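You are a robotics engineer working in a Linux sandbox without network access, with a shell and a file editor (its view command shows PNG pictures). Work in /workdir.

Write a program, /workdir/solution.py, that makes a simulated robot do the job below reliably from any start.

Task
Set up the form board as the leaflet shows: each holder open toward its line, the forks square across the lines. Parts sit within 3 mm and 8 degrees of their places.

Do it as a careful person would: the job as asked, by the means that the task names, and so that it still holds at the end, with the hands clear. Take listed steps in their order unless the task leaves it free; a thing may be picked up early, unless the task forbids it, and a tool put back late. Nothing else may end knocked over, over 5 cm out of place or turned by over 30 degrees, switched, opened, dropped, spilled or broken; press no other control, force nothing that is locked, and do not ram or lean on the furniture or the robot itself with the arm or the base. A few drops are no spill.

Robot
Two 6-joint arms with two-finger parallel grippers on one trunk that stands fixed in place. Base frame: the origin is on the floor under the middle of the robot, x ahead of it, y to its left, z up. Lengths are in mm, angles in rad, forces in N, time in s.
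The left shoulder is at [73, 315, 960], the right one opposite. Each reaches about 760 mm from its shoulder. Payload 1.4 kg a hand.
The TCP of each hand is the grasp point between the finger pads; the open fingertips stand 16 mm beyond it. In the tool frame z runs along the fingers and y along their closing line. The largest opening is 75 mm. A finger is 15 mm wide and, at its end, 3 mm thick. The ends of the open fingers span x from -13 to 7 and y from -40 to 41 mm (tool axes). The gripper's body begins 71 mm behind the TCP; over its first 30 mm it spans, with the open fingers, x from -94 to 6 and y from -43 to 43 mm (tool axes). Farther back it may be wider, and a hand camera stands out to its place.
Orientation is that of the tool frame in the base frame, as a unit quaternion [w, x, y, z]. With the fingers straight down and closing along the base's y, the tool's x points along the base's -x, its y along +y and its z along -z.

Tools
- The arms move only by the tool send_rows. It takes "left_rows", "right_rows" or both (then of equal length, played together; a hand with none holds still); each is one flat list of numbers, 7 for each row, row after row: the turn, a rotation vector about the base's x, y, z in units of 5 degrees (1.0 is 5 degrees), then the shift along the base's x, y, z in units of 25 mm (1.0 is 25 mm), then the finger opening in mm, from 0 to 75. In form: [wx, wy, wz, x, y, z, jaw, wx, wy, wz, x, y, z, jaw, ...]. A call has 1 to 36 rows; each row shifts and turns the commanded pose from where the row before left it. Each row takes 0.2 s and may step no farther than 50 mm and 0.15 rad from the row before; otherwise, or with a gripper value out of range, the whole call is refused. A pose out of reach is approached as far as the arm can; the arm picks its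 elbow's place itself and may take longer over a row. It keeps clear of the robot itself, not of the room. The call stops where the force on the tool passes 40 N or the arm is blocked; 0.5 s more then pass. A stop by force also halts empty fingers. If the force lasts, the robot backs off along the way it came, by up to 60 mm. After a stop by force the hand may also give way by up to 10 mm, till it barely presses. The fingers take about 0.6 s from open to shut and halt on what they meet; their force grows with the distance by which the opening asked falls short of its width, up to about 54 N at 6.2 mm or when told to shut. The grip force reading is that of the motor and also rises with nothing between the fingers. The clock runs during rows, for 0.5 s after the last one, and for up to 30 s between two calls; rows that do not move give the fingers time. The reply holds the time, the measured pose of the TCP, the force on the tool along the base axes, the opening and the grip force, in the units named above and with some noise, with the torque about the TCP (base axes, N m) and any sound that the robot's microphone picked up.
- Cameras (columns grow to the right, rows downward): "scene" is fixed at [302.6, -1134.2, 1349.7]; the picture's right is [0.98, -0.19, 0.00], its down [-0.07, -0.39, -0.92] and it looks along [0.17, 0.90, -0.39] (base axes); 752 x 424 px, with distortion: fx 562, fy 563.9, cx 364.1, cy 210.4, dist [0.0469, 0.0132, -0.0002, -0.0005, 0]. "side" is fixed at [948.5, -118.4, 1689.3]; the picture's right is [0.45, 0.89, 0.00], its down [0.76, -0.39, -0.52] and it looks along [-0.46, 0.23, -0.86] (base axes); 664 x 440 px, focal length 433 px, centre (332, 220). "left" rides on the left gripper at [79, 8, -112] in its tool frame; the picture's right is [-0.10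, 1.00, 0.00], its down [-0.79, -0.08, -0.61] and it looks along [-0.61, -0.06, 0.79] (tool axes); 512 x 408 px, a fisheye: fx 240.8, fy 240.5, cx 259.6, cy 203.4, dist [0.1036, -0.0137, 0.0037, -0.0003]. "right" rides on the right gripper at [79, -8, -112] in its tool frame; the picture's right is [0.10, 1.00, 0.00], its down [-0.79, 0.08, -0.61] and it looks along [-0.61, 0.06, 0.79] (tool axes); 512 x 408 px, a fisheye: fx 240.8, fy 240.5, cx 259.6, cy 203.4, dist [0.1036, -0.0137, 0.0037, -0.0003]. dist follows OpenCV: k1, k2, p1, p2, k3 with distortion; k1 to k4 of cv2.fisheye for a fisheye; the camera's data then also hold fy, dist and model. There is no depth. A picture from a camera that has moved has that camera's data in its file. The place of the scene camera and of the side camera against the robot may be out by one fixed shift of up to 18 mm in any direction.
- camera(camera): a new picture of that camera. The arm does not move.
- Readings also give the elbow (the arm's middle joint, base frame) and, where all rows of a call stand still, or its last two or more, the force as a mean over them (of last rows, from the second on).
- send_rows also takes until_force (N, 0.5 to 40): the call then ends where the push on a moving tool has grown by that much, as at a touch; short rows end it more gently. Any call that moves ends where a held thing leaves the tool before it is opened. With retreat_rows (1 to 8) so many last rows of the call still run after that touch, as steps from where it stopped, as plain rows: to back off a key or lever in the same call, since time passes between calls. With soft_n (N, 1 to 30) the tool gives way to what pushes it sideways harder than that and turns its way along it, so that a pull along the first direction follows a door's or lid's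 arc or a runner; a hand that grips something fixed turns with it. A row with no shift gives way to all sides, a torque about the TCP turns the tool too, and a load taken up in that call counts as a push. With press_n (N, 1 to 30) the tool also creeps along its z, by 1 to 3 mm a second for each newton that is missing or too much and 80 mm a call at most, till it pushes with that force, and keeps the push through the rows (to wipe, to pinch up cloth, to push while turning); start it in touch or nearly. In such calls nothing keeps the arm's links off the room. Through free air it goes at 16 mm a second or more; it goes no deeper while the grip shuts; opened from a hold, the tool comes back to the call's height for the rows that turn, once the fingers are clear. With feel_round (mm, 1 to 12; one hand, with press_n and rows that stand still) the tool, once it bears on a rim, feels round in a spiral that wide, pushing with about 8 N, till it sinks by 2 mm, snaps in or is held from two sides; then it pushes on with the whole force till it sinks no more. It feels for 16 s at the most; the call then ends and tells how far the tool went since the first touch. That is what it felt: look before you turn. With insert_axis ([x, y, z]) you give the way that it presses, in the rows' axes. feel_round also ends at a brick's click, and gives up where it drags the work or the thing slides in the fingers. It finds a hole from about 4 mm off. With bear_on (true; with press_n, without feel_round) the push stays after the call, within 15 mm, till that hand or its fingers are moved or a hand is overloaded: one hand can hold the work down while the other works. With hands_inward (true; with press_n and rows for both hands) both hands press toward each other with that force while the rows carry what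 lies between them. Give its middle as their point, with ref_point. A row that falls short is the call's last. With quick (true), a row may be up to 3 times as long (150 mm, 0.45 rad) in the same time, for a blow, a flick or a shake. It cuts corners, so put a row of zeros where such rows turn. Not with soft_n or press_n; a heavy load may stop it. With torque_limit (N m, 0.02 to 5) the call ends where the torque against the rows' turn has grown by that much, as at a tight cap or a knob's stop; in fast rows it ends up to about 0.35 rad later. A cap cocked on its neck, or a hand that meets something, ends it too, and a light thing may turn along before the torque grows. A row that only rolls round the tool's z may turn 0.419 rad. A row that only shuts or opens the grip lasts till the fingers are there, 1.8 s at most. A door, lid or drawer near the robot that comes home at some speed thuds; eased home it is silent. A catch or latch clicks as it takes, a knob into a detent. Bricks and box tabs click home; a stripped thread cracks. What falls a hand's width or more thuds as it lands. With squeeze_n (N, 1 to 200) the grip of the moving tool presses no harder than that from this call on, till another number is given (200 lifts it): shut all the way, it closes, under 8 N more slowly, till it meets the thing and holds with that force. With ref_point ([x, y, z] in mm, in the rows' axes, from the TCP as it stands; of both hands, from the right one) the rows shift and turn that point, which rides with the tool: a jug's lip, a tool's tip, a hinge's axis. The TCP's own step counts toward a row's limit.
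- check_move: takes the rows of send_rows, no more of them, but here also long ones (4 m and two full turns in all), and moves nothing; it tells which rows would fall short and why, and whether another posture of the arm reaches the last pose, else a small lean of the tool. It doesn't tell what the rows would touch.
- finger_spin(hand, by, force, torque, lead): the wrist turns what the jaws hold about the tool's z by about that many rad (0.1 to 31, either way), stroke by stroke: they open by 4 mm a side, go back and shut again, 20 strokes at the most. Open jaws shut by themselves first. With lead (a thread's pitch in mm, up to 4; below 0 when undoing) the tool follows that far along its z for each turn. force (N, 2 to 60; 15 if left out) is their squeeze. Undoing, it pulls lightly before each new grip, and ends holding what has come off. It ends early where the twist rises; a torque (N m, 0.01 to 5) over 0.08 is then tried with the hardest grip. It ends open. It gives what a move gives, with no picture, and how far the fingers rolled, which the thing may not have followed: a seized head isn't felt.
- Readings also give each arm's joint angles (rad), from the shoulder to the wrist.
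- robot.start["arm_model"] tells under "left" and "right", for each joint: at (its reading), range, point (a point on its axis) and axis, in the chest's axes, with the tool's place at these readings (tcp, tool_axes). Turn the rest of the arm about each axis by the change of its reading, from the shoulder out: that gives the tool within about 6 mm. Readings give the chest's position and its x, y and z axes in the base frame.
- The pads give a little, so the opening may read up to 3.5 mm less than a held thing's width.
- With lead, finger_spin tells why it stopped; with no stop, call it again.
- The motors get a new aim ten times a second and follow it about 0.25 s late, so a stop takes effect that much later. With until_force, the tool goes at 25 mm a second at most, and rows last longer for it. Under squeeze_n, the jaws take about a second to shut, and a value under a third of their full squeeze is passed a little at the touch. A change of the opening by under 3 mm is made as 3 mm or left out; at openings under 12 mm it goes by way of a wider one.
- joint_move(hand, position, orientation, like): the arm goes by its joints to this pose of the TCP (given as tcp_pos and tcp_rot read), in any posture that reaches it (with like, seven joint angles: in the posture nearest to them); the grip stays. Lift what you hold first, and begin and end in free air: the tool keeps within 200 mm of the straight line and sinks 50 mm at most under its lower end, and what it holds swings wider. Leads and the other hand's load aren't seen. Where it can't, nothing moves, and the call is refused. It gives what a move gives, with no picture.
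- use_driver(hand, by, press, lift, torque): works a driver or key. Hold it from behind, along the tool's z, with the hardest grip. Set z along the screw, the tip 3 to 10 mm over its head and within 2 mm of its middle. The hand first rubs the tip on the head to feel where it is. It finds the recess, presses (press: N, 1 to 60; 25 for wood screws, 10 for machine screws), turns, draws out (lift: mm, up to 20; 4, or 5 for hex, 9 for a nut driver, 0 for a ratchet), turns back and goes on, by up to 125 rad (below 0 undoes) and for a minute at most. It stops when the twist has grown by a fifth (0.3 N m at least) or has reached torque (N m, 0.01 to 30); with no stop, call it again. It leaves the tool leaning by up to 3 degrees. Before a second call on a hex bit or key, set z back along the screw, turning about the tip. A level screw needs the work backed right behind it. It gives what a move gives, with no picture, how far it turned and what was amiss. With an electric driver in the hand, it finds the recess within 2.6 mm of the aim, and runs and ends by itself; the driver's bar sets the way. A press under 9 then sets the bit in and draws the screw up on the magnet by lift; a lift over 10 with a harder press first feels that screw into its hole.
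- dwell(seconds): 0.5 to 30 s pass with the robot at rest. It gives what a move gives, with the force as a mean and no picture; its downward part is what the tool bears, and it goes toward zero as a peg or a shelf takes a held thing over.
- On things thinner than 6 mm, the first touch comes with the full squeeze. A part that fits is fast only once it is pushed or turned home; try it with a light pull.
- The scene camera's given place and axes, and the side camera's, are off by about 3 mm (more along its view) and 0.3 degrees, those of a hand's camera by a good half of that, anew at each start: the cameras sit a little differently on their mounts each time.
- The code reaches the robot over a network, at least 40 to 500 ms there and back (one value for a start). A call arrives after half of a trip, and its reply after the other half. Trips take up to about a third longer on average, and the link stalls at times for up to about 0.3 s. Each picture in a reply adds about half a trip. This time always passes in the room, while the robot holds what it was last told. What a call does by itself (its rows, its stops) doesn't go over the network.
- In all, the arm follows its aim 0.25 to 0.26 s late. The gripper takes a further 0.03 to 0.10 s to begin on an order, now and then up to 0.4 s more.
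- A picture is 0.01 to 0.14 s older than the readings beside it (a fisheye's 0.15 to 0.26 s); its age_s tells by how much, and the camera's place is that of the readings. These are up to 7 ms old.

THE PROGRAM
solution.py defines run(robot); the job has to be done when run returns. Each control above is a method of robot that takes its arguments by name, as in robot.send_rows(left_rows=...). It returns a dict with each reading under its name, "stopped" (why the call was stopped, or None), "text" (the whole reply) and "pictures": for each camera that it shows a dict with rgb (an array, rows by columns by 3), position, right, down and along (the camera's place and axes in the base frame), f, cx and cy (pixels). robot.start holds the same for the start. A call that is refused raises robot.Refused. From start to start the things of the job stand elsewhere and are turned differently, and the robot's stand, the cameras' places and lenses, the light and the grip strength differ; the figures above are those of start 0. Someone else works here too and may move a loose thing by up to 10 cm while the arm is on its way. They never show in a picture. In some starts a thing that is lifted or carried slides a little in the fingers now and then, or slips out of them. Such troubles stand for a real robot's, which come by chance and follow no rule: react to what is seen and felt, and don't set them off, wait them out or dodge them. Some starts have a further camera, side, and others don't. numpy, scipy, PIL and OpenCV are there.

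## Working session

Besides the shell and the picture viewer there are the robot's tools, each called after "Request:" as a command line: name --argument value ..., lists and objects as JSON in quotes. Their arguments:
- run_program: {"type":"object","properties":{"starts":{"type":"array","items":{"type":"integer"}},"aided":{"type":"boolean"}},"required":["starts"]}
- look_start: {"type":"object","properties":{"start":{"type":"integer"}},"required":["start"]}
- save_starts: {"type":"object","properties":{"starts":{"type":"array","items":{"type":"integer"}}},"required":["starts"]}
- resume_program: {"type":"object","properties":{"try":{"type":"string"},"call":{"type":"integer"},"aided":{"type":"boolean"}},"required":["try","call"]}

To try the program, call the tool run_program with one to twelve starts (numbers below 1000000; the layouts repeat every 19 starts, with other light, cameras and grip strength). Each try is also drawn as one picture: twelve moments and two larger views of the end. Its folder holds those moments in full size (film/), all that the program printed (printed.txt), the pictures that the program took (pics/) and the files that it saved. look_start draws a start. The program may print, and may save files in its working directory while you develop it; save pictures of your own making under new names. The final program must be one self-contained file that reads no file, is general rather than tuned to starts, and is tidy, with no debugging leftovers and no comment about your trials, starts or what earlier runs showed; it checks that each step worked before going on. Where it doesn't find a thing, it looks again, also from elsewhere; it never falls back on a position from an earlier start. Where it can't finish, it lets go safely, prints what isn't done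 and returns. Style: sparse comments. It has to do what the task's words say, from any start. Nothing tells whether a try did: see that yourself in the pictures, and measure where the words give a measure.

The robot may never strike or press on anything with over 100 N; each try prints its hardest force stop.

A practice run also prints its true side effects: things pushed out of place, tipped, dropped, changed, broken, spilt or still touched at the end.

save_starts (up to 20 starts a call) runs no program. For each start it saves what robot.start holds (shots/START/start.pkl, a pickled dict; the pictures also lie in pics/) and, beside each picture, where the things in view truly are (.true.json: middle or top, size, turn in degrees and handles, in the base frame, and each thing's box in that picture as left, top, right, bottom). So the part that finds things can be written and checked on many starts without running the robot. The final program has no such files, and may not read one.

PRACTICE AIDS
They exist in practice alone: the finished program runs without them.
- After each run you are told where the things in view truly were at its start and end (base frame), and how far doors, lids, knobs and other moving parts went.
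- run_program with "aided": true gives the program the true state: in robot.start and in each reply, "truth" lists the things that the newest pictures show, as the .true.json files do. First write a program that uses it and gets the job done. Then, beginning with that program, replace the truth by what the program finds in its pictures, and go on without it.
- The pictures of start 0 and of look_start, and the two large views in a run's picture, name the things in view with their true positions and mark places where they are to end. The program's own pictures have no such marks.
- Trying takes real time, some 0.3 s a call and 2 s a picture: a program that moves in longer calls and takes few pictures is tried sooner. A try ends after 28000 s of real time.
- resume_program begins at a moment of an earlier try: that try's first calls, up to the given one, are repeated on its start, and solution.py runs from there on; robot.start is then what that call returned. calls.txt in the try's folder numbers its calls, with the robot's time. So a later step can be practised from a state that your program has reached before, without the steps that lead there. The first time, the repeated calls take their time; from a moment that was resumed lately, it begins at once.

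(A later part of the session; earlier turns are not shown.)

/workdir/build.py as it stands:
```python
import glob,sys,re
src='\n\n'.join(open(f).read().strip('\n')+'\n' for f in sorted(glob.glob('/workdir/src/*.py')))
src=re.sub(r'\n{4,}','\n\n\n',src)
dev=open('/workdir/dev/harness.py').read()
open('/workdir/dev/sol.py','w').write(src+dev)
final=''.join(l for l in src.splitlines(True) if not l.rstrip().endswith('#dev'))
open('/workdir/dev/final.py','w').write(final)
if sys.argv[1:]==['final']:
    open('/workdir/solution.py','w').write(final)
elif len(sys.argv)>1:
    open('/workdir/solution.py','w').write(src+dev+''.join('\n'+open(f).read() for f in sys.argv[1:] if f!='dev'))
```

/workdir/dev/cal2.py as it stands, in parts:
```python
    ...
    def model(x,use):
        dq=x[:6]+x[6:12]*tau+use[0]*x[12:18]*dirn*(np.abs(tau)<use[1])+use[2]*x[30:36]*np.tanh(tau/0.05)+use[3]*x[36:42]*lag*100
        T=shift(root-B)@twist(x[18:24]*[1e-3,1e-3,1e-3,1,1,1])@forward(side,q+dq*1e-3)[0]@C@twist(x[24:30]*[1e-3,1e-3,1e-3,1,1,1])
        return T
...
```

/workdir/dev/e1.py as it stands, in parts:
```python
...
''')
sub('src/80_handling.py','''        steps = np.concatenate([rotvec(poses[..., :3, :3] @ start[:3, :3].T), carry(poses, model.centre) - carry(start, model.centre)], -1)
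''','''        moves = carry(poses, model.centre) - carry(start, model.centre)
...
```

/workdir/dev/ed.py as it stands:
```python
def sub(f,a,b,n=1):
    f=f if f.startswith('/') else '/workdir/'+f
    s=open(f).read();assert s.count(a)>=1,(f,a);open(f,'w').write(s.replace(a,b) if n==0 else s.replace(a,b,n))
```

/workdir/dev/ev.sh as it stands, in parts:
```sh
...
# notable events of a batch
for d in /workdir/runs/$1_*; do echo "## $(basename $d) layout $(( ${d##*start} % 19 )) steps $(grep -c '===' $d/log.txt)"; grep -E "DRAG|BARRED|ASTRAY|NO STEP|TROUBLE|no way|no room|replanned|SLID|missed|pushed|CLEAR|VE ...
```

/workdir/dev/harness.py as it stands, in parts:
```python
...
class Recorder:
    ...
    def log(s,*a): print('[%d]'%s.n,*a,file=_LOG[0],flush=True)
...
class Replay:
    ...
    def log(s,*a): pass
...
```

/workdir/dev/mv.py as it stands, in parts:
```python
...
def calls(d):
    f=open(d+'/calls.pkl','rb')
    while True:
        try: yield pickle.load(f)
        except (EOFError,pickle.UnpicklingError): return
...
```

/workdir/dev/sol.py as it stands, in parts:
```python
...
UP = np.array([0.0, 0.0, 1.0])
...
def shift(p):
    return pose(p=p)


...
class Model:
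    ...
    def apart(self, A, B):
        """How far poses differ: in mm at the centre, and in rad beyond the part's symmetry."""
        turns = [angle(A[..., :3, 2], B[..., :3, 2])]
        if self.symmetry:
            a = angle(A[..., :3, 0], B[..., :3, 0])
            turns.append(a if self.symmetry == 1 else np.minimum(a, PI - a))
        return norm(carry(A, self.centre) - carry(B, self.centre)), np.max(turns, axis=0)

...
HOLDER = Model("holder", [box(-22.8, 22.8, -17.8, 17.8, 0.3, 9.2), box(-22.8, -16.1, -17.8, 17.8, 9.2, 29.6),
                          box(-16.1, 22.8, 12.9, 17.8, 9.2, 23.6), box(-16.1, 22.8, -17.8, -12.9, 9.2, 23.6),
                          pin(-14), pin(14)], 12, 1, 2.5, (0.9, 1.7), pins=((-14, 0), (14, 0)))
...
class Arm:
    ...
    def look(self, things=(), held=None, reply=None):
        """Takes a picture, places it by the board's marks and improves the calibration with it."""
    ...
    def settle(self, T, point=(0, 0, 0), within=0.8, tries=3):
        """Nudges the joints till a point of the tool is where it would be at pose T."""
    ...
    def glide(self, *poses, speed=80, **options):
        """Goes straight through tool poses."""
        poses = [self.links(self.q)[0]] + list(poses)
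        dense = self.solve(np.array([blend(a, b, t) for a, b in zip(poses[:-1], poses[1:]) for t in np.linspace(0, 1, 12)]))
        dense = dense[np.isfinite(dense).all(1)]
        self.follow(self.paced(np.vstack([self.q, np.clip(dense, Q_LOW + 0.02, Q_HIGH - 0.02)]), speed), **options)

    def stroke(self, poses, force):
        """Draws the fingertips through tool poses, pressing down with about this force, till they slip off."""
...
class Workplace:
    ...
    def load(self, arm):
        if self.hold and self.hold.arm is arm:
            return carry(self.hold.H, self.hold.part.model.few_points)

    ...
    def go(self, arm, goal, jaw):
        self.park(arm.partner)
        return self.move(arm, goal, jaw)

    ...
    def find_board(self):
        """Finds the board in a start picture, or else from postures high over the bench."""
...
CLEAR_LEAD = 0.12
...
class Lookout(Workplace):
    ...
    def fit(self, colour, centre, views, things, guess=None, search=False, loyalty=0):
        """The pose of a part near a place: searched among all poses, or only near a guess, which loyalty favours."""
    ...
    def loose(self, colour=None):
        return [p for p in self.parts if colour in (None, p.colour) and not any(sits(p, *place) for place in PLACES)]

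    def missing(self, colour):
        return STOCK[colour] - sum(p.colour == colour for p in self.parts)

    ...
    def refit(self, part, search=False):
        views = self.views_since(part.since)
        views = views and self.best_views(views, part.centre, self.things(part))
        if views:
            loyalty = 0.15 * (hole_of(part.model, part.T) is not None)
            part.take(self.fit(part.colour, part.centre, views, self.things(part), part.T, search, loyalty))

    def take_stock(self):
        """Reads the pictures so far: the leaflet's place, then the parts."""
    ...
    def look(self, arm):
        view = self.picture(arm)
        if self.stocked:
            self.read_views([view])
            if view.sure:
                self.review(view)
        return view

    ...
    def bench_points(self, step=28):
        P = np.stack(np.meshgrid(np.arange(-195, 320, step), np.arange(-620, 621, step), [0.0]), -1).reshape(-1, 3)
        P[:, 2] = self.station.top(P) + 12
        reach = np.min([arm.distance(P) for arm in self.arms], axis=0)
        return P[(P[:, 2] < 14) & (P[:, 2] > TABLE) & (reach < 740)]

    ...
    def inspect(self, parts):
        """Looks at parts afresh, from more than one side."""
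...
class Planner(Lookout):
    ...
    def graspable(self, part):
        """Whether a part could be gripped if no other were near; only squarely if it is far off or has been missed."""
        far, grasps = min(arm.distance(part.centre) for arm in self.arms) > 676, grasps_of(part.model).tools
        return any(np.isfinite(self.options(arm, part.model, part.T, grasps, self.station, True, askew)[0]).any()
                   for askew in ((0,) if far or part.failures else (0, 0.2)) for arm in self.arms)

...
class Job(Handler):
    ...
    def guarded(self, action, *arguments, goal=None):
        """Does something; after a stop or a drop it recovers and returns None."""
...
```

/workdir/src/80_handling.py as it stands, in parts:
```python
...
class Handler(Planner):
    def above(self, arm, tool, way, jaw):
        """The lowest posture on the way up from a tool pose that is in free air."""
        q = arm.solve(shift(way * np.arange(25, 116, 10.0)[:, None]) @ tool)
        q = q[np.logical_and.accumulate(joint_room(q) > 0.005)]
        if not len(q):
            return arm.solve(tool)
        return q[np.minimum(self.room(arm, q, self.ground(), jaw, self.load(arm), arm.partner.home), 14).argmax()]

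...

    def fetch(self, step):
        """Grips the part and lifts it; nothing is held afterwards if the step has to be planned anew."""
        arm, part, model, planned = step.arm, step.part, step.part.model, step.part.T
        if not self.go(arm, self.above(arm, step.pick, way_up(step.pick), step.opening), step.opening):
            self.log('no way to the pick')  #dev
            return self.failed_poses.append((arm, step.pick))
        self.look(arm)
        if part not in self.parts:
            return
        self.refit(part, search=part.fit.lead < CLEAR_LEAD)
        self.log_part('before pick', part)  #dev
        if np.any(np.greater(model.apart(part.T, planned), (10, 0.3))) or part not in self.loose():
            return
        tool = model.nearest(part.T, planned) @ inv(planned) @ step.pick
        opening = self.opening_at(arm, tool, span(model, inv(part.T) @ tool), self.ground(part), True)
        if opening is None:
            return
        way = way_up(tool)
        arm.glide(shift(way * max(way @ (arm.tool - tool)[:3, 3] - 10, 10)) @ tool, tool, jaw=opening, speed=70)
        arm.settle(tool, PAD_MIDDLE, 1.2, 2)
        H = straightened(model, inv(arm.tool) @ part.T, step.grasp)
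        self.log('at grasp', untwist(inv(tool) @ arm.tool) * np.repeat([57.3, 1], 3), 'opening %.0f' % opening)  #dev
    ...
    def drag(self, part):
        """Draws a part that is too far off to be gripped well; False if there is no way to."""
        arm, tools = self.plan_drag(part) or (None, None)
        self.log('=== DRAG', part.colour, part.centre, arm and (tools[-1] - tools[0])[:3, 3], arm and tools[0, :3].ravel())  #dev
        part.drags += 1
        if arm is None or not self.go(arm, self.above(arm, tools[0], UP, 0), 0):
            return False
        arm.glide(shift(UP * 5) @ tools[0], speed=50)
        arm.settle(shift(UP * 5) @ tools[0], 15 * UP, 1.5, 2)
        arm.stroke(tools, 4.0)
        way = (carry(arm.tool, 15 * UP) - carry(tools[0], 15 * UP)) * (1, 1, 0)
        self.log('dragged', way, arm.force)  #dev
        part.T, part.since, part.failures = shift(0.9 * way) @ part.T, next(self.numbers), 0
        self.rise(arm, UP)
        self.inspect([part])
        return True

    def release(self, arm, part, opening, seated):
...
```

Request:
run_program --starts '[239,258,277,227]' --aided true

```text
start 239: the program ran to its end; ended at 250 s after 148 calls; force stops 0; side effects: none; picture: runs/031_start239/film.png
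truly, at the start (base frame, mm): clip nest middle [454.0, 416.0, 762.0], turned -32.0 degrees; clip nest middle [370.0, 150.0, 762.0], turned -167.0 degrees; guide post middle [531.0, 419.0, 776.0], turned 56.0 degrees; guide post middle [422.0, 364.0, 776.0], turned 169.0 degrees; guide post middle [510.0, 208.0, 776.0], turned -47.0 degrees; guide post middle [382.0, 251.0, 776.0], turned 98.0 degrees; routing fork middle [585.0, 312.0, 783.0], turned -90.0 degrees; routing fork middle [585.0, 258.0, 783.0], turned -90.0 degrees; routing fork middle [635.0, 312.0, 783.0], turned -90.0 degrees; routing fork middle [635.0, 258.0, 783.0], turned -90.0 degrees; routing fork middle [685.0, 312.0, 783.0], turned -90.0 degrees; connector holder middle [381.0, -306.0, 762.0], turned 53.0 degrees; connector holder middle [510.0, -317.0, 763.0], turned -23.0 degrees; connector holder middle [761.0, -109.0, 758.0], turned -97.0 degrees; connector holder middle [377.0, -222.0, 758.0], turned -36.0 degrees
truly, at the end (base frame, mm): clip nest middle [454.0, 416.0, 762.0], turned -32.0 degrees; clip nest middle [370.0, 150.0, 762.0], turned -167.0 degrees; guide post middle [531.0, 419.0, 776.0], turned 56.0 degrees; guide post middle [422.0, 364.0, 776.0], turned 169.0 degrees; guide post middle [510.0, 208.0, 776.0], turned -47.0 degrees; guide post middle [382.0, 251.0, 776.0], turned 98.0 degrees; routing fork middle [585.0, 312.0, 783.0], turned -90.0 degrees; routing fork middle [585.0, 258.0, 783.0], turned -90.0 degrees; routing fork middle [635.0, 312.0, 783.0], turned -90.0 degrees; routing fork middle [635.0, 258.0, 783.0], turned -90.0 degrees; routing fork middle [685.0, 312.0, 783.0], turned -90.0 degrees; connector holder middle [381.0, -306.0, 762.0], turned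 53.0 degrees; connector holder middle [510.0, -317.0, 763.0], turned -23.0 degrees; connector holder middle [771.0, -107.0, 758.0], turned -101.0 degrees; connector holder middle [377.0, -222.0, 758.0], turned -36.0 degrees
Not done: the red holder at (0, 200) on the board
Not done: the blue holder at (118, 70) on the board
Not done: the yellow holder at (-90, -202) on the board
Not done: the green holder at (80, -200) on the board
Not done: the white nest at (0, 22) on the board
Not done: the white nest at (-90, -148) on the board
Not done: the orange post at (25, 94) on the board
Not done: the orange post at (-27, -12) on the board
Not done: the orange post at (-55, -61) on the board
Not done: the orange post at (29, -108) on the board
Not done: the black fork at (0, 140) on the board
Not done: the black fork at (66, 70) on the board
Not done: the black fork at (0, -75) on the board
Not done: the black fork at (35, -155) on the board
Not done: the black fork at (-90, -105) on the board
VERDICT BAD [('red', [0.0, 200.0], np.float64(332.7), 169), ('blue', [118.0, 70.0], np.float64(157.7), 101), ('yellow', [-90.0, -202.0], np.float64(76.5), 67), ('green', [80.0, -200.0], np.float64(146.3), 26), ('white', [0.0, 22.0], np.float64(260.4), 0), ('white', [-90.0, -148.0], np.float64(362.1), 0), ('orange', [25.0, 94.0], np.float64(180.4), 0), ('orange', [-27.0, -12.0], np.float64(271.0), 0), ('orange', [-55.0, -61.0], np.float64(319.1), 0), ('orange', [29.0, -108.0], np.float64(374.5), 0), ('black', [0.0, 140.0], np.float64(169.8), 0), ('black', [66.0, 70.0], np.float64(238.2), 90), ('black', [0.0, -75.0], np.float64(383.8), 0), ('black', [35.0, -155.0], np.float64(463.1), 45), ('black', [-90.0, -105.0], np.float64(428.7), 0)] [463.11 169.  ]
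calls 148 clock 249.9 cpu 32

start 258: the program ran to its end; ended at 174 s after 90 calls; force stops 0; side effects: none; picture: runs/031_start258/film.png
truly, at the start (base frame, mm): clip nest middle [454.0, 416.0, 762.0], turned -32.0 degrees; clip nest middle [370.0, 150.0, 762.0], turned -167.0 degrees; guide post middle [531.0, 419.0, 776.0], turned 56.0 degrees; guide post middle [422.0, 364.0, 776.0], turned 169.0 degrees; guide post middle [510.0, 208.0, 776.0], turned -47.0 degrees; guide post middle [382.0, 251.0, 776.0], turned 98.0 degrees; routing fork middle [585.0, 312.0, 783.0], turned -90.0 degrees; routing fork middle [585.0, 258.0, 783.0], turned -90.0 degrees; routing fork middle [635.0, 312.0, 783.0], turned -90.0 degrees; routing fork middle [635.0, 258.0, 783.0], turned -90.0 degrees; routing fork middle [685.0, 312.0, 783.0], turned -90.0 degrees; connector holder middle [381.0, -306.0, 762.0], turned 53.0 degrees; connector holder middle [510.0, -317.0, 763.0], turned -23.0 degrees; connector holder middle [761.0, -109.0, 758.0], turned -97.0 degrees; connector holder middle [377.0, -222.0, 758.0], turned -36.0 degrees
truly, at the end (base frame, mm): clip nest middle [454.0, 416.0, 762.0], turned -32.0 degrees; clip nest middle [370.0, 150.0, 762.0], turned -167.0 degrees; guide post middle [531.0, 419.0, 776.0], turned 56.0 degrees; guide post middle [422.0, 364.0, 776.0], turned 169.0 degrees; guide post middle [510.0, 208.0, 776.0], turned -47.0 degrees; guide post middle [382.0, 251.0, 776.0], turned 98.0 degrees; routing fork middle [585.0, 312.0, 783.0], turned -90.0 degrees; routing fork middle [585.0, 258.0, 783.0], turned -90.0 degrees; routing fork middle [635.0, 312.0, 783.0], turned -90.0 degrees; routing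 fork middle [635.0, 258.0, 783.0], turned -90.0 degrees; routing fork middle [685.0, 312.0, 783.0], turned -90.0 degrees; connector holder middle [381.0, -306.0, 762.0], turned 53.0 degrees; connector holder middle [510.0, -317.0, 763.0], turned -23.0 degrees; connector holder middle [755.0, -135.0, 758.0], turned -100.0 degrees; connector holder middle [377.0, -222.0, 758.0], turned -36.0 degrees
Not done: the red holder at (0, 200) on the board
Not done: the blue holder at (118, 70) on the board
Not done: the yellow holder at (-90, -202) on the board
Not done: the green holder at (80, -200) on the board
Not done: the white nest at (0, 22) on the board
Not done: the white nest at (-90, -148) on the board
Not done: the orange post at (25, 94) on the board
Not done: the orange post at (-27, -12) on the board
Not done: the orange post at (-55, -61) on the board
Not done: the orange post at (29, -108) on the board
Not done: the black fork at (0, 140) on the board
Not done: the black fork at (66, 70) on the board
Not done: the black fork at (0, -75) on the board
Not done: the black fork at (35, -155) on the board
Not done: the black fork at (-90, -105) on the board
VERDICT BAD [('red', [0.0, 200.0], np.float64(345.5), 170), ('blue', [118.0, 70.0], np.float64(173.3), 100), ('yellow', [-90.0, -202.0], np.float64(76.5), 67), ('green', [80.0, -200.0], np.float64(146.3), 26), ('white', [0.0, 22.0], np.float64(260.4), 0), ('white', [-90.0, -148.0], np.float64(362.1), 0), ('orange', [25.0, 94.0], np.float64(180.4), 0), ('orange', [-27.0, -12.0], np.float64(271.0), 0), ('orange', [-55.0, -61.0], np.float64(319.1), 0), ('orange', [29.0, -108.0], np.float64(374.5), 0), ('black', [0.0, 140.0], np.float64(169.8), 0), ('black', [66.0, 70.0], np.float64(238.2), 90), ('black', [0.0, -75.0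], np.float64(383.8), 0), ('black', [35.0, -155.0], np.float64(463.1), 45), ('black', [-90.0, -105.0], np.float64(428.7), 0)] [463.11 170.  ]
calls 90 clock 173.7 cpu 28

start 277: the program ran to its end; ended at 222 s after 127 calls; force stops 0; side effects: none; picture: runs/031_start277/film.png
truly, at the start (base frame, mm): clip nest middle [454.0, 416.0, 762.0], turned -32.0 degrees; clip nest middle [370.0, 150.0, 762.0], turned -167.0 degrees; guide post middle [531.0, 419.0, 776.0], turned 56.0 degrees; guide post middle [423.0, 364.0, 776.0], turned 169.0 degrees; guide post middle [510.0, 208.0, 776.0], turned -47.0 degrees; guide post middle [382.0, 251.0, 776.0], turned 98.0 degrees; routing fork middle [585.0, 312.0, 783.0], turned -90.0 degrees; routing fork middle [585.0, 258.0, 783.0], turned -90.0 degrees; routing fork middle [635.0, 312.0, 783.0], turned -90.0 degrees; routing fork middle [635.0, 258.0, 783.0], turned -90.0 degrees; routing fork middle [685.0, 312.0, 783.0], turned -90.0 degrees; connector holder middle [380.0, -306.0, 762.0], turned 53.0 degrees; connector holder middle [510.0, -317.0, 763.0], turned -23.0 degrees; connector holder middle [761.0, -110.0, 758.0], turned -97.0 degrees; connector holder middle [377.0, -222.0, 758.0], turned -36.0 degrees
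truly, at the end (base frame, mm): clip nest middle [454.0, 416.0, 762.0], turned -32.0 degrees; clip nest middle [370.0, 150.0, 762.0], turned -167.0 degrees; guide post middle [531.0, 419.0, 776.0], turned 56.0 degrees; guide post middle [423.0, 364.0, 776.0], turned 169.0 degrees; guide post middle [510.0, 208.0, 776.0], turned -47.0 degrees; guide post middle [382.0, 251.0, 776.0], turned 98.0 degrees; routing fork middle [585.0, 312.0, 783.0], turned -90.0 degrees; routing fork middle [585.0, 258.0, 783.0], turned -90.0 degrees; routing fork middle [635.0, 312.0, 783.0], turned -90.0 degrees; routing fork middle [635.0, 258.0, 783.0], turned -90.0 degrees; routing fork middle [685.0, 312.0, 783.0], turned -90.0 degrees; connector holder middle [380.0, -306.0, 762.0], turned 53.0 degrees; connector holder middle [510.0, -317.0, 763.0], turned -23.0 degrees; connector holder middle [738.0, -280.0, 758.0], turned -108.0 degrees; connector holder middle [377.0, -222.0, 758.0], turned -36.0 degrees
Not done: the red holder at (0, 200) on the board
Not done: the blue holder at (118, 70) on the board
Not done: the yellow holder at (-90, -202) on the board
Not done: the green holder at (80, -200) on the board
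Not done: the white nest at (0, 22) on the board
Not done: the white nest at (-90, -148) on the board
Not done: the orange post at (25, 94) on the board
Not done: the orange post at (-27, -12) on the board
Not done: the orange post at (-55, -61) on the board
Not done: the orange post at (29, -108) on the board
Not done: the black fork at (0, 140) on the board
Not done: the black fork at (66, 70) on the board
Not done: the black fork at (0, -75) on the board
Not done: the black fork at (35, -155) on the board
Not done: the black fork at (-90, -105) on the board
VERDICT BAD [('red', [0.0, 200.0], np.float64(414.7), 126), ('blue', [118.0, 70.0], np.float64(306.1), 108), ('yellow', [-90.0, -202.0], np.float64(76.5), 67), ('green', [80.0, -200.0], np.float64(103.0), 90), ('white', [0.0, 22.0], np.float64(260.4), 0), ('white', [-90.0, -148.0], np.float64(362.1), 0), ('orange', [25.0, 94.0], np.float64(180.4), 0), ('orange', [-27.0, -12.0], np.float64(271.0), 0), ('orange', [-55.0, -61.0], np.float64(319.1), 0), ('orange', [29.0, -108.0], np.float64(374.5), 0), ('black', [0.0, 140.0], np.float64(169.8), 0), ('black', [66.0, 70.0], np.float64(238.2), 90), ('black', [0.0, -75.0], np.float64(383.8), 0), ('black', [35.0, -155.0], np.float64(463.1), 45), ('black', [-90.0, -105.0], np.float64(428.7), 0)] [463.11 126.  ]
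calls 127 clock 221.8 cpu 32

start 227: the program ran to its end; ended at 172 s after 97 calls; force stops 0; side effects: none; picture: runs/031_start227/film.png
truly, at the start (base frame, mm): clip nest middle [667.0, 239.0, 762.0], turned -165.0 degrees; clip nest middle [330.0, 273.0, 762.0], turned -93.0 degrees; guide post middle [580.0, 115.0, 757.0], turned 59.0 degrees; guide post middle [326.0, 318.0, 777.0], turned 122.0 degrees; guide post middle [554.0, 311.0, 777.0], turned -105.0 degrees; guide post middle [438.0, 302.0, 776.0], turned -78.0 degrees; routing fork middle [485.0, 212.0, 783.0], turned -90.0 degrees; routing fork middle [485.0, 158.0, 783.0], turned -90.0 degrees; routing fork middle [535.0, 212.0, 783.0], turned -90.0 degrees; routing fork middle [535.0, 158.0, 783.0], turned -90.0 degrees; routing fork middle [585.0, 212.0, 783.0], turned -90.0 degrees; connector holder middle [322.0, -525.0, 758.0], turned -27.0 degrees; connector holder middle [263.0, -260.0, 758.0], turned 107.0 degrees; connector holder middle [467.0, -568.0, 762.0], turned 99.0 degrees; connector holder middle [724.0, -405.0, 762.0], turned -63.0 degrees
truly, at the end (base frame, mm): clip nest middle [667.0, 239.0, 762.0], turned -165.0 degrees; clip nest middle [330.0, 273.0, 762.0], turned -93.0 degrees; guide post middle [580.0, 115.0, 757.0], turned 59.0 degrees; guide post middle [326.0, 318.0, 777.0], turned 122.0 degrees; guide post middle [554.0, 311.0, 777.0], turned -105.0 degrees; guide post middle [438.0, 302.0, 776.0], turned -78.0 degrees; routing fork middle [485.0, 212.0, 783.0], turned -90.0 degrees; routing fork middle [485.0, 158.0, 783.0], turned -90.0 degrees; routing fork middle [535.0, 212.0, 783.0], turned -90.0 degrees; routing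 fork middle [535.0, 158.0, 783.0], turned -90.0 degrees; routing fork middle [585.0, 212.0, 783.0], turned -90.0 degrees; connector holder middle [322.0, -525.0, 758.0], turned -27.0 degrees; connector holder middle [263.0, -260.0, 758.0], turned 107.0 degrees; connector holder middle [467.0, -568.0, 762.0], turned 99.0 degrees; connector holder middle [655.0, -429.0, 758.0], turned -81.0 degrees
Not done: the red holder at (0, 200) on the board
Not done: the blue holder at (118, 70) on the board
Not done: the yellow holder at (-90, -202) on the board
Not done: the green holder at (80, -200) on the board
Not done: the white nest at (0, 22) on the board
Not done: the white nest at (-90, -148) on the board
Not done: the orange post at (25, 94) on the board
Not done: the orange post at (-27, -12) on the board
Not done: the orange post at (-55, -61) on the board
Not done: the orange post at (29, -108) on the board
Not done: the black fork at (0, 140) on the board
Not done: the black fork at (66, 70) on the board
Not done: the black fork at (0, -75) on the board
Not done: the black fork at (35, -155) on the board
Not done: the black fork at (-90, -105) on the board
VERDICT BAD [('red', [0.0, 200.0], np.float64(367.4), 90), ('blue', [118.0, 70.0], np.float64(357.5), 81), ('yellow', [-90.0, -202.0], np.float64(141.5), 163), ('green', [80.0, -200.0], np.float64(139.9), 42), ('white', [0.0, 22.0], np.float64(421.4), 0), ('white', [-90.0, -148.0], np.float64(572.4), 0), ('orange', [25.0, 94.0], np.float64(197.2), 69), ('orange', [-27.0, -12.0], np.float64(314.6), 69), ('orange', [-55.0, -61.0], np.float64(370.8), 69), ('orange', [29.0, -108.0], np.float64(384.7), 69), ('black', [0.0, 140.0], np.float64(169.8), 0), ('black', [66.0, 70.0], np.float64(238.2), 90), ('black', [0.0, -75.0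], np.float64(383.8), 0), ('black', [35.0, -155.0], np.float64(463.1), 45), ('black', [-90.0, -105.0], np.float64(428.7), 0)] [572.43 163.  ]
calls 97 clock 171.6 cpu 28
```

```bash
cd /workdir/dev && export OMP_NUM_THREADS=1; for s in 239 258 277 227; do echo "## $s"; grep -E "DRAG|dragged|inspected (yellow|green|blue|red)|TROUBLE|review" ../runs/031_start$s/log.txt | sed -E 's/ +/ /g' | cut -c1-200; done
```

```text
## 239
[57] inspected yellow [204.6 -60. -2.3] tilt 89 yaw 82.1 [1.11 0.74 0.54 0.16 2. ] err [-0.6 -0.4 -0.4] tilt 89/90 dyaw -0.9 
[57] === DRAG yellow [204.58 -60.01 -2.31] [-26.12 -88.05 0. ] [ 0.42 -0.53 0.74 198.82 -0.89 -0.4 0.22 -46.67 0.18 -0.75 -0.64 27.33]
[64] TROUBLE 0 Stopped('stopped in row 4 (right hand): the arm was blocked (hand on something outside); the commanded pose is now the measured one')
[66] === DRAG yellow [204.58 -60.01 -2.31] [-26.09 -88.06 0. ] [ 0.42 -0.53 0.74 198.82 -0.89 -0.4 0.22 -46.68 0.18 -0.75 -0.64 27.33]
[73] TROUBLE 0 Stopped('stopped in row 4 (right hand): the arm was blocked; the commanded pose is now the measured one')
[75] === DRAG yellow [204.58 -60.01 -2.31] [-26.09 -88.06 0. ] [ 0.42 -0.53 0.74 198.82 -0.89 -0.4 0.22 -46.68 0.18 -0.75 -0.64 27.33]
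[81] TROUBLE 0 Stopped('stopped in row 4 (right hand): the arm was blocked; the commanded pose is now the measured one')
[83] === DRAG yellow [204.58 -60.01 -2.31] [-26.08 -88.06 0. ] [ 0.42 -0.53 0.74 198.82 -0.89 -0.4 0.22 -46.68 0.18 -0.75 -0.64 27.33]
[90] TROUBLE 0 Stopped('stopped in row 4 (right hand): the arm was blocked; the commanded pose is now the measured one')
[92] review yellow [204.58 -60.01 -2.31] [0.4 0.03 1. 1.11] [1.24 0.79 0.7 0.25 1. ] [4.51 0.04]
[92] === DRAG yellow [204.58 -60.01 -2.31] [-26.1 -88.05 0. ] [ 0.42 -0.53 0.74 198.82 -0.89 -0.4 0.22 -46.68 0.18 -0.75 -0.64 27.33]
[98] TROUBLE 0 Stopped('stopped in row 4 (right hand): the arm was blocked; the commanded pose is now the measured one')
[100] review yellow [204.58 -60.01 -2.31] [ 0.3 -0.01 0.99 1.11] [1.07 0.68 0.61 0.11 1. ] [4.94 0.06]
[100] === DRAG yellow [204.58 -60.01 -2.31] [-26.08 -88.06 0. ] [ 0.42 -0.53 0.74 198.82 -0.89 -0.4 0.22 -46.68 0.18 -0.75 -0.64 27.33]
[107] TROUBLE 0 Stopped('stopped in row 4 (right hand): the arm was blocked; the commanded pose is now the measured one')
[109] review yellow [204.58 -60.01 -2.31] [ 0.11 -0.11 1. 1.11] [1.18 0.75 0.68 0.25 1. ] [7.2 0.05]
[109] === DRAG yellow [211.53 -58.14 -2.09] [ -31.79 -105.12 0. ] [ -0.15 0.6 0.78 206.59 0.97 -0.06 0.23 -49.89 0.19 0.8 -0.57 26.66]
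[119] TROUBLE 0 Stopped('stopped in row 4 (right hand): the arm was blocked (hand on something outside); the commanded pose is now the measured one')
[121] === DRAG yellow [211.53 -58.14 -2.09] [ -31.81 -105.11 0. ] [ -0.15 0.6 0.78 206.59 0.97 -0.06 0.23 -49.89 0.19 0.8 -0.57 26.66]
[128] TROUBLE 0 Stopped('stopped in row 4 (right hand): the arm was blocked (hand on something outside); the commanded pose is now the measured one')
[130] === DRAG yellow [211.53 -58.14 -2.09] [ -31.83 -105.11 0. ] [ -0.15 0.6 0.79 206.59 0.97 -0.06 0.23 -49.89 0.19 0.8 -0.57 26.66]
[135] TROUBLE 0 Stopped('stopped in row 4 (right hand): the arm was blocked (hand on something outside); the commanded pose is now the measured one')
[137] === DRAG yellow [211.53 -58.14 -2.09] [ -31.86 -105.1 0. ] [ -0.15 0.6 0.79 206.58 0.97 -0.06 0.23 -49.89 0.19 0.8 -0.57 26.66]
[143] TROUBLE 0 Stopped('stopped in row 4 (right hand): the arm was blocked (hand on something outside); the commanded pose is now the measured one')
## 258
[57] inspected yellow [204.4 -59.7 -2.5] tilt 89 yaw 80.8 [1.02 0.68 0.53 0.02 2. ] err [-0.7 -0. -0.5] tilt 89/90 dyaw -2.2 
[57] === DRAG yellow [204.44 -59.71 -2.47] [-26.16 -88.04 -0. ] [ 0.42 -0.53 0.74 198.86 -0.89 -0.4 0.22 -46.38 0.18 -0.75 -0.64 27.17]
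[67] TROUBLE 0 Stopped('stopped in row 4 (right hand): the arm was blocked; the commanded pose is now the measured one')
[69] review yellow [204.44 -59.71 -2.47] [ 0.32 -0.07 0.77 1.02] [0.67 0.66 0.08 0.06 1. ] [21.03 0.65]
[69] === DRAG yellow [199.86 -79.81 1.71] [ -26.21 -103.56 0. ] [ -0.3 0.6 0.75 200.35 0.95 0.23 0.2 -73.67 -0.05 0.77 -0.64 29.35]
[79] TROUBLE 0 Stopped('stopped in row 4 (right hand): the arm was blocked; the commanded pose is now the measured one')
[81] === DRAG yellow [199.86 -79.81 1.71] [ -26.24 -103.55 0. ] [ -0.3 0.6 0.75 200.35 0.95 0.23 0.2 -73.67 -0.05 0.77 -0.64 29.35]
## 277
[63] inspected yellow [204. -60.3 -1.7] tilt 88 yaw 83.1 [1.16 0.7 0.66 0.1 2. ] err [-1.2 0.2 0.1] tilt 88/90 dyaw 0.1 
[63] === DRAG yellow [203.97 -60.29 -1.75] [-26.15 -88.03 0. ] [ 0.42 -0.53 0.74 198.46 -0.89 -0.39 0.22 -48.05 0.18 -0.75 -0.64 27.91]
[69] TROUBLE 0 Stopped('stopped in row 4 (right hand): the arm was blocked; the commanded pose is now the measured one')
[71] === DRAG yellow [203.97 -60.29 -1.75] [-26.15 -88.04 0. ] [ 0.42 -0.53 0.74 198.46 -0.89 -0.39 0.22 -48.05 0.18 -0.75 -0.64 27.91]
[77] TROUBLE 0 Stopped('stopped in row 4 (right hand): the arm was blocked; the commanded pose is now the measured one')
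[79] === DRAG yellow [203.97 -60.29 -1.75] [-26.15 -88.04 0. ] [ 0.42 -0.53 0.74 198.46 -0.89 -0.39 0.22 -48.05 0.18 -0.75 -0.64 27.91]
[85] TROUBLE 0 Stopped('stopped in row 4 (right hand): the arm was blocked; the commanded pose is now the measured one')
[87] === DRAG yellow [203.97 -60.29 -1.75] [-26.15 -88.04 0. ] [ 0.42 -0.53 0.74 198.46 -0.89 -0.39 0.22 -48.05 0.18 -0.75 -0.64 27.91]
[101] dragged [-24.36 -81.25 0. ] [7.4 3.7 6.3]
[109] inspected yellow [ 182.5 -140.7 -1.6] tilt 89 yaw 77.9 [1.31 0.83 0.68 0.25 2. ] err [-0.6 0.2 0.4] tilt 89/90 dyaw -0.1 
[109] === DRAG yellow [ 182.54 -140.7 -1.57] [ -4.99 -109.47 0. ] [ -0.13 0.7 0.7 173.92 0.99 0.05 0.13 -130.46 0.06 0.72 -0.7 29.13]
[122] TROUBLE 0 Stopped('stopped in row 4 (right hand): the arm was blocked; the commanded pose is now the measured one')
[124] review yellow [ 182.54 -140.7 -1.57] [-0.9 -0.13 0.9 1.31] [0. 0. 0. 0. 1.] [40.2 1.76]
## 227
[81] inspected green [ 263.9 -255.3 5.7] tilt 0 yaw 117.3 [1.15 0.65 0.72 0.25 2. ] err [-0.1 -0.3 -0.5] tilt 0/0 dyaw 0.3 
[81] === DRAG green [ 263.93 -255.27 5.75] [-110.39 -9. 0. ] [ -0.14 -0.7 0.7 252.27 -0.99 0.06 -0.14 -275.11 0.06 -0.72 -0.7 36.17]
[86] dragged [-16.36 2.77 -0. ] [-0.4 0.9 1.5]
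[91] review green [ 249.21 -252.79 5.75] [-0.95 -0.39 1. 1.15] [-0.34 -0.2 -0.19 0.05 1. ] [35.73 1.23]
```

```bash
cd /workdir/dev && export OMP_NUM_THREADS=1; cat > y8.py <<'EOF'
import sys,pickle,numpy as np
D=sys.argv[1];a,b=int(sys.argv[2]),int(sys.argv[3])
f=open('/workdir/runs/'+D+'/calls.pkl','rb');n=0
while True:
    try: name,kw,r=pickle.load(f)
    except EOFError: break
    if a<=n<=b and name=='send_rows' and 'right_rows' in kw:
        rows=np.array(kw['right_rows']).reshape(-1,7)
        t=[t for t in (r.get('truth') or []) if t['name'].startswith('conn') and t['centre'][0]>640]
        print(n,len(rows),'sum',(rows[:,3:6].sum(0)*25).round(),(rows[:,:3].sum(0)*5).round(1),'tcp',r['right_tcp_pos'],'F',r['right_contact_force'],[(x['centre'],x['tilt']) for x in t],(r['stopped'] or '')[:60])
    n+=1
EOF
python3 y8.py 031_start277 64 102 | cut -c1-220;  python3 y8.py 031_start277 112 123 | cut -c1-220; echo; python3 y8.py 031_start227 82 90 | cut -c1-220
```

```text
65 15 sum [251. -39. -65.] [ -6.5 -40.1  29.8] tcp [755.8, -87.2, 831.4] F [0.3, 0.6, 0.5] [([761.0, -110.0, 758.0], 90)] 
66 6 sum [ -3.  -4. -26.] [-0.8  0.6 -0.7] tcp [752.4, -90.8, 803.8] F [2.9, 1.4, 0.5] [([761.0, -110.0, 758.0], 90)] 
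67 2 sum [1. 1. 4.] [0.6 0.1 0.4] tcp [753.2, -90.8, 806.0] F [-0.8, 0.0, 0.5] [([761.0, -110.0, 758.0], 90)] 
68 4 sum [-21.  -2. -45.] [-1.5  6.8  0.1] tcp [750.4, -89.8, 799.5] F [1.5, 1.1, 3.5] [([760.0, -110.0, 758.0], 89)] 
69 4 sum [-25.  -8. -47.] [-1.9  7.8 -0. ] tcp [753.7, -89.2, 805.0] F [-4.4, -2.1, 1.4] [([760.0, -110.0, 758.0], 90)] stopped in row 4 (right hand): the arm was blocked; the comm
70 6 sum [ 2.  1. 42.] [ 0.4 -1.   0.1] tcp [749.5, -90.4, 823.1] F [6.6, 2.9, -2.4] [([760.0, -110.0, 758.0], 90)] 
72 5 sum [ 1. -5. -8.] [-0.3 -1.  -0.7] tcp [752.7, -91.8, 822.9] F [6.4, 3.2, -1.0] [([760.0, -110.0, 758.0], 90)] 
73 5 sum [ -4.   5. -38.] [0.1 1.1 0.1] tcp [752.7, -88.3, 801.1] F [-6.9, -3.2, 1.8] [([760.0, -110.0, 758.0], 90)] 
74 2 sum [ 3.  0. 21.] [ 0.5 -1.3  0.1] tcp [752.7, -89.5, 802.3] F [-0.1, 0.5, -0.2] [([760.0, -110.0, 758.0], 90)] 
75 2 sum [ 1. -1.  2.] [-0.1  0.1 -0. ] tcp [752.5, -89.7, 802.8] F [5.8, 2.7, -2.7] [([760.0, -110.0, 758.0], 90)] 
76 4 sum [-24.  -8. -68.] [-2.1  8.7  0.4] tcp [750.7, -87.6, 799.2] F [-11.4, -5.5, 6.3] [([760.0, -110.0, 758.0], 90)] 
77 4 sum [-26.  -9. -47.] [-1.8  7.8 -0. ] tcp [755.7, -88.3, 804.8] F [-7.1, -3.2, 0.6] [([761.0, -109.0, 758.0], 90)] stopped in row 4 (right hand): the arm was blocked; the comm
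78 6 sum [ 2.  1. 40.] [ 0.4 -0.8  0.1] tcp [752.4, -88.8, 825.5] F [6.2, 3.9, -2.2] [([761.0, -109.0, 758.0], 90)] 
80 4 sum [-0. -6. -6.] [-1.  -0.5 -0.4] tcp [750.7, -92.2, 814.4] F [8.5, 4.3, -2.4] [([761.0, -109.0, 758.0], 90)] 
81 4 sum [ -3.   5. -37.] [-0.4  1.   0.4] tcp [752.7, -88.1, 801.5] F [4.3, 1.2, 0.5] [([761.0, -109.0, 758.0], 90)] 
82 2 sum [ 4. -5. 18.] [ 0.6 -0.9 -0.6] tcp [752.1, -91.9, 802.6] F [8.9, 3.8, -1.9] [([761.0, -109.0, 758.0], 90)] 
83 2 sum [ 0.  0. -1.] [ 0.1 -0.1 -0. ] tcp [752.6, -91.6, 803.0] F [3.2, 1.7, -0.8] [([761.0, -109.0, 758.0], 90)] 
84 4 sum [-25.  -4. -64.] [-1.9  8.8  0.6] tcp [750.6, -90.1, 798.2] F [-10.6, -3.8, 6.5] [([761.0, -109.0, 758.0], 88)] 
85 4 sum [-25.  -8. -47.] [-1.9  7.8 -0. ] tcp [755.4, -88.4, 804.7] F [-3.2, -2.2, 1.4] [([761.0, -109.0, 758.0], 90)] stopped in row 4 (right hand): the arm was blocked; the comm
86 6 sum [ 3. -4. 40.] [ 0.4 -0.9 -0.3] tcp [751.3, -92.3, 817.1] F [2.1, 2.0, -3.2] [([761.0, -109.0, 758.0], 90)] 
88 5 sum [-4.  5. -5.] [-0.8 -0.5  0.4] tcp [748.2, -89.9, 814.6] F [2.7, 1.3, -1.9] [([761.0, -109.0, 758.0], 90)] 
89 5 sum [ 4. -8. -7.] [-0.7  0.1 -0.8] tcp [755.7, -92.5, 831.8] F [-8.4, -2.7, 2.6] [([761.0, -109.0, 758.0], 90)] 
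90 6 sum [ -2.   9. -19.] [ 1.3 -0.3  0.7] tcp [755.8, -87.9, 814.0] F [2.5, 1.0, 0.4] [([761.0, -109.0, 758.0], 90)] 
91 2 sum [-3. -3. -5.] [-1.   1.1 -0.6] tcp [753.8, -89.3, 809.1] F [3.0, 0.6, 0.4] [([761.0, -109.0, 758.0], 90)] 
92 2 sum [1. 3. 6.] [ 0.4 -0.8  0.3] tcp [753.1, -88.7, 808.6] F [-0.1, -0.8, 0.8] [([761.0, -109.0, 758.0], 90)] 
93 4 sum [-19. -10. -49.] [-1.8  7.4  0. ] tcp [752.2, -91.2, 798.7] F [-6.8, -3.0, 5.3] [([763.0, -109.0, 758.0], 90)] 
94 4 sum [-26.  -8. -47.] [-1.9  7.8 -0. ] tcp [751.4, -90.1, 796.5] F [7.0, 2.4, 5.7] [([763.0, -109.0, 758.0], 90)] 
95 4 sum [ -4. -13.   1.] [ 0.  -0.  -0.9] tcp [748.0, -92.8, 796.3] F [8.0, 4.2, 6.2] [([761.0, -108.0, 758.0], 86)] 
96 4 sum [ -4. -19.   1.] [ 0.1  0.  -0.9] tcp [742.9, -104.4, 796.1] F [5.4, 4.5, 5.5] [([758.0, -119.0, 759.0], 81)] 
97 4 sum [ -3. -19.   1.] [ 0.1  0.  -1. ] tcp [741.5, -125.8, 795.4] F [5.5, 4.6, 5.7] [([754.0, -139.0, 758.0], 90)] 
98 4 sum [ -4. -15.   1.] [ 0. -0. -1.] tcp [737.4, -141.3, 795.5] F [6.0, 5.5, 5.9] [([749.0, -154.0, 758.0], 90)] 
99 4 sum [ -4. -12.   1.] [-0. -0. -1.] tcp [735.0, -152.9, 795.3] F [5.8, 4.1, 5.7] [([747.0, -166.0, 758.0], 90)] 
100 4 sum [ -5. -12.   1.] [-0.  -0.1 -1. ] tcp [730.8, -165.8, 795.3] F [4.7, 2.9, 6.2] [([743.0, -178.0, 758.0], 90)] 
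101 4 sum [ -4. -12.   1.] [-0. -0. -1.] tcp [727.7, -177.0, 795.4] F [7.4, 3.7, 6.3] [([740.0, -189.0, 758.0], 90)] 
113 7 sum [ -4.   3. -27.] [-1.3  0.5  0.5] tcp [731.0, -174.0, 800.0] F [-6.9, -1.0, 2.0] [([739.0, -190.0, 758.0], 90)] 
114 4 sum [-21.  -6. -36.] [-1.2  6.5 -0.2] tcp [727.6, -176.7, 793.0] F [4.1, 1.0, 3.3] [([739.0, -190.0, 758.0], 90)] 
115 4 sum [-26.  -5. -41.] [-1.9  7.3  0.2] tcp [727.0, -177.3, 789.8] F [-8.9, 0.5, 9.6] [([739.0, -190.0, 758.0], 90)] 
116 4 sum [  1. -13.   0.] [-0.  -0.  -1.1] tcp [727.0, -178.8, 789.9] F [1.1, 1.2, 6.0] [([739.0, -190.0, 758.0], 90)] 
117 4 sum [  1. -19.   0.] [ 0.1 -0.  -1.2] tcp [729.1, -192.2, 789.8] F [4.5, 3.4, 6.1] [([741.0, -202.0, 758.0], 90)] 
118 4 sum [ -1. -19.   1.] [ 0.1 -0.  -1.2] tcp [729.2, -211.0, 789.8] F [3.4, 2.4, 6.8] [([741.0, -220.0, 758.0], 90)] 
119 4 sum [ -2. -18.   0.] [ 0.1 -0.  -1.2] tcp [728.1, -231.0, 789.6] F [5.9, 2.3, 6.9] [([740.0, -240.0, 758.0], 90)] 
120 4 sum [ -1. -13.   0.] [-0.  -0.  -1.2] tcp [727.6, -244.4, 789.5] F [7.1, 1.9, 6.1] [([739.0, -253.0, 758.0], 90)] 
121 4 sum [ -2. -13.   0.] [-0.  -0.  -1.2] tcp [726.7, -257.2, 789.6] F [7.0, 1.4, 6.7] [([738.0, -266.0, 758.0], 90)] 
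122 4 sum [ -1. -13.   0.] [-0.  -0.  -1.2] tcp [730.6, -267.9, 798.2] F [-0.3, 0.4, -0.5] [([738.0, -280.0, 758.0], 90)] stopped in row 4 (right hand): the arm was blocked; the comm
123 6 sum [ 3.  5. 40.] [-0.2 -1.2  0.5] tcp [727.0, -266.7, 817.5] F [3.2, -0.1, -2.8] [([738.0, -280.0, 758.0], 90)] 

83 14 sum [ 137. -157. -128.] [-20.  -17.4  19. ] tcp [716.1, -425.7, 819.9] F [-3.3, 0.6, 2.1] [([655.0, -429.0, 758.0], 42)] 
84 6 sum [ -7.  -2. -27.] [-0.6  1.2 -0.7] tcp [712.5, -426.6, 794.6] F [-2.0, 1.1, 1.1] [([655.0, -429.0, 758.0], 42)] 
85 2 sum [ 6.  1. 24.] [ 0.  -2.2  0.1] tcp [714.4, -427.8, 797.4] F [3.2, -0.1, -2.3] [([655.0, -429.0, 758.0], 42)] 
86 4 sum [-25.   8. -55.] [2.4 7.8 0.2] tcp [698.0, -422.5, 765.2] F [-0.4, 0.9, 1.5] [([655.0, -429.0, 758.0], 42)] 
88 8 sum [11. -8. 74.] [-1.5 -3.1 -0.3] tcp [699.4, -425.3, 811.9] F [1.7, 0.1, -3.2] [([655.0, -429.0, 758.0], 42)] 
90 13 sum [-175.   57.   58.] [-8.3 34.1  4.7] tcp [528.0, -375.0, 879.3] F [5.6, 0.2, -0.3] [([655.0, -429.0, 758.0], 42)] 
```

```bash
cd /workdir/dev && cat ed.py && python3 - <<'EOF'
from ed import sub
sub('src/80_handling.py','''    def fetch(self, step):
''','''    def lies_as_planned(self, arm, part):
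        """Looks at a part from close by; whether it is still about where it was."""
        planned = part.T
        self.look(arm)
        if part in self.parts:
            self.refit(part, search=part.fit.lead < CLEAR_LEAD)
            self.log_part('before pick', part)  #dev
        return part in self.loose() and np.all(np.less(part.model.apart(part.T, planned), (10, 0.3)))

    def fetch(self, step):
''')
sub('src/80_handling.py','''        self.look(arm)
        if part not in self.parts:
            return
        self.refit(part, search=part.fit.lead < CLEAR_LEAD)
        self.log_part('before pick', part)  #dev
        if np.any(np.greater(model.apart(part.T, planned), (10, 0.3))) or part not in self.loose():
            return
''','''        if not self.lies_as_planned(arm, part):
            return
''')
sub('src/80_handling.py','''        part.drags += 1
        if arm is None or not self.go(arm, self.above(arm, tools[0], UP, 0), 0):
            return False
        arm.glide(shift(UP * 5) @ tools[0], speed=50)
        arm.settle(shift(UP * 5) @ tools[0], 15 * UP, 1.5, 2)
        arm.stroke(tools, 4.0)
''','''        if arm is None or not self.go(arm, self.above(arm, tools[0], UP, 0), 0):
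            return False
        planned = part.centre
        if not self.lies_as_planned(arm, part):
            return True
        tools = shift((part.centre - planned) * (1, 1, 0)) @ tools
        part.drags += 1
        arm.glide(shift(UP * 5) @ tools[0], speed=50)
        arm.settle(shift(UP * 5) @ tools[0], 15 * UP, 1.5, 2)
        with contextlib.suppress(Stopped):
            arm.stroke(tools, 6.0)
''')
EOF
cd /workdir && cat > dev/y7.py <<'EOF'
def _work(self):
    self.find_board()
    self.guarded(self.survey, self.bench_points(), 1.1, 6)
    self.take_stock()
    for _ in range(14):
        for colour in ('red','blue','yellow','green'):
            if self.missing(colour) > 0:
                self.guarded(self.search, colour)
        far=[p for p in self.parts if p.model is HOLDER and not self.graspable(p)]
        if not far: break
        if far[0].drags==0 and _==0: self.inspect(far)
        if self.guarded(self.drag, far[0]) is False: break
    self.log('DRAGS DONE',_)
Job.work=_work
Job.open_places=lambda s:[]
EOF
sed -n 112,140p dev/harness.py; python3 build.py dev/y7.py
```

```text
def sub(f,a,b,n=1):
    f=f if f.startswith('/') else '/workdir/'+f
    s=open(f).read();assert s.count(a)>=1,(f,a);open(f,'w').write(s.replace(a,b) if n==0 else s.replace(a,b,n))
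Workplace.log,Workplace.log_part,Workplace.log_hold,Workplace.log_step,Workplace.log_stock=_log,_log_part,_log_hold,_log_step,_log_stock
_run=run
def run(robot):
    import traceback
    _LOG[0]=open('log.txt','w');robot=Recorder(robot)
    try: _run(robot)
    except Exception: traceback.print_exc(file=_LOG[0]);print(traceback.format_exc()[-300:])
    if 'truth' in robot.start:
        tr=robot.camera(camera='scene')['truth'];TP=true_parts((tr,true_board(robot.start)));worst=[0,0];bad=[]
        for c,T in PLACES:
            m=MODELS[c];L=[x for x in TP if x[0] is m]
            _,ct,t=min(L,key=lambda x:norm(x[1]-carry(T,m.middle)));e=norm(ct-carry(T,m.middle));yaw=np.degrees(np.arctan2(T[1,0],T[0,0]))
            a=max(abs({HOLDER:(yaw-t['yaw'])%360-180,FORK:(yaw-t['yaw'])%180-90}.get(m,0)),t['tilt']);worst=np.maximum(worst,[e,a])
            if e>2.5 or a>6: bad.append((c,T[:2,3].tolist(),round(e,1),round(a)))
        print('VERDICT','BAD %s'%bad if bad else 'ok',worst,file=_LOG[0]);print('VERDICT','BAD %s'%bad if bad else 'ok',worst)
    print('calls',robot.n,'clock',robot.clock,'cpu %.0f'%_time.process_time());_LOG[0].flush()
```

```bash
cd /workdir && sed -i "s/print('VERDICT','BAD %s'%bad if bad else 'ok',worst)$/print('VERDICT','BAD %s'%bad[:2] if bad else 'ok',worst)/" dev/harness.py && python3 build.py dev/y7.py && grep -c "bad\[:2\]" solution.py
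```

```text
1
```

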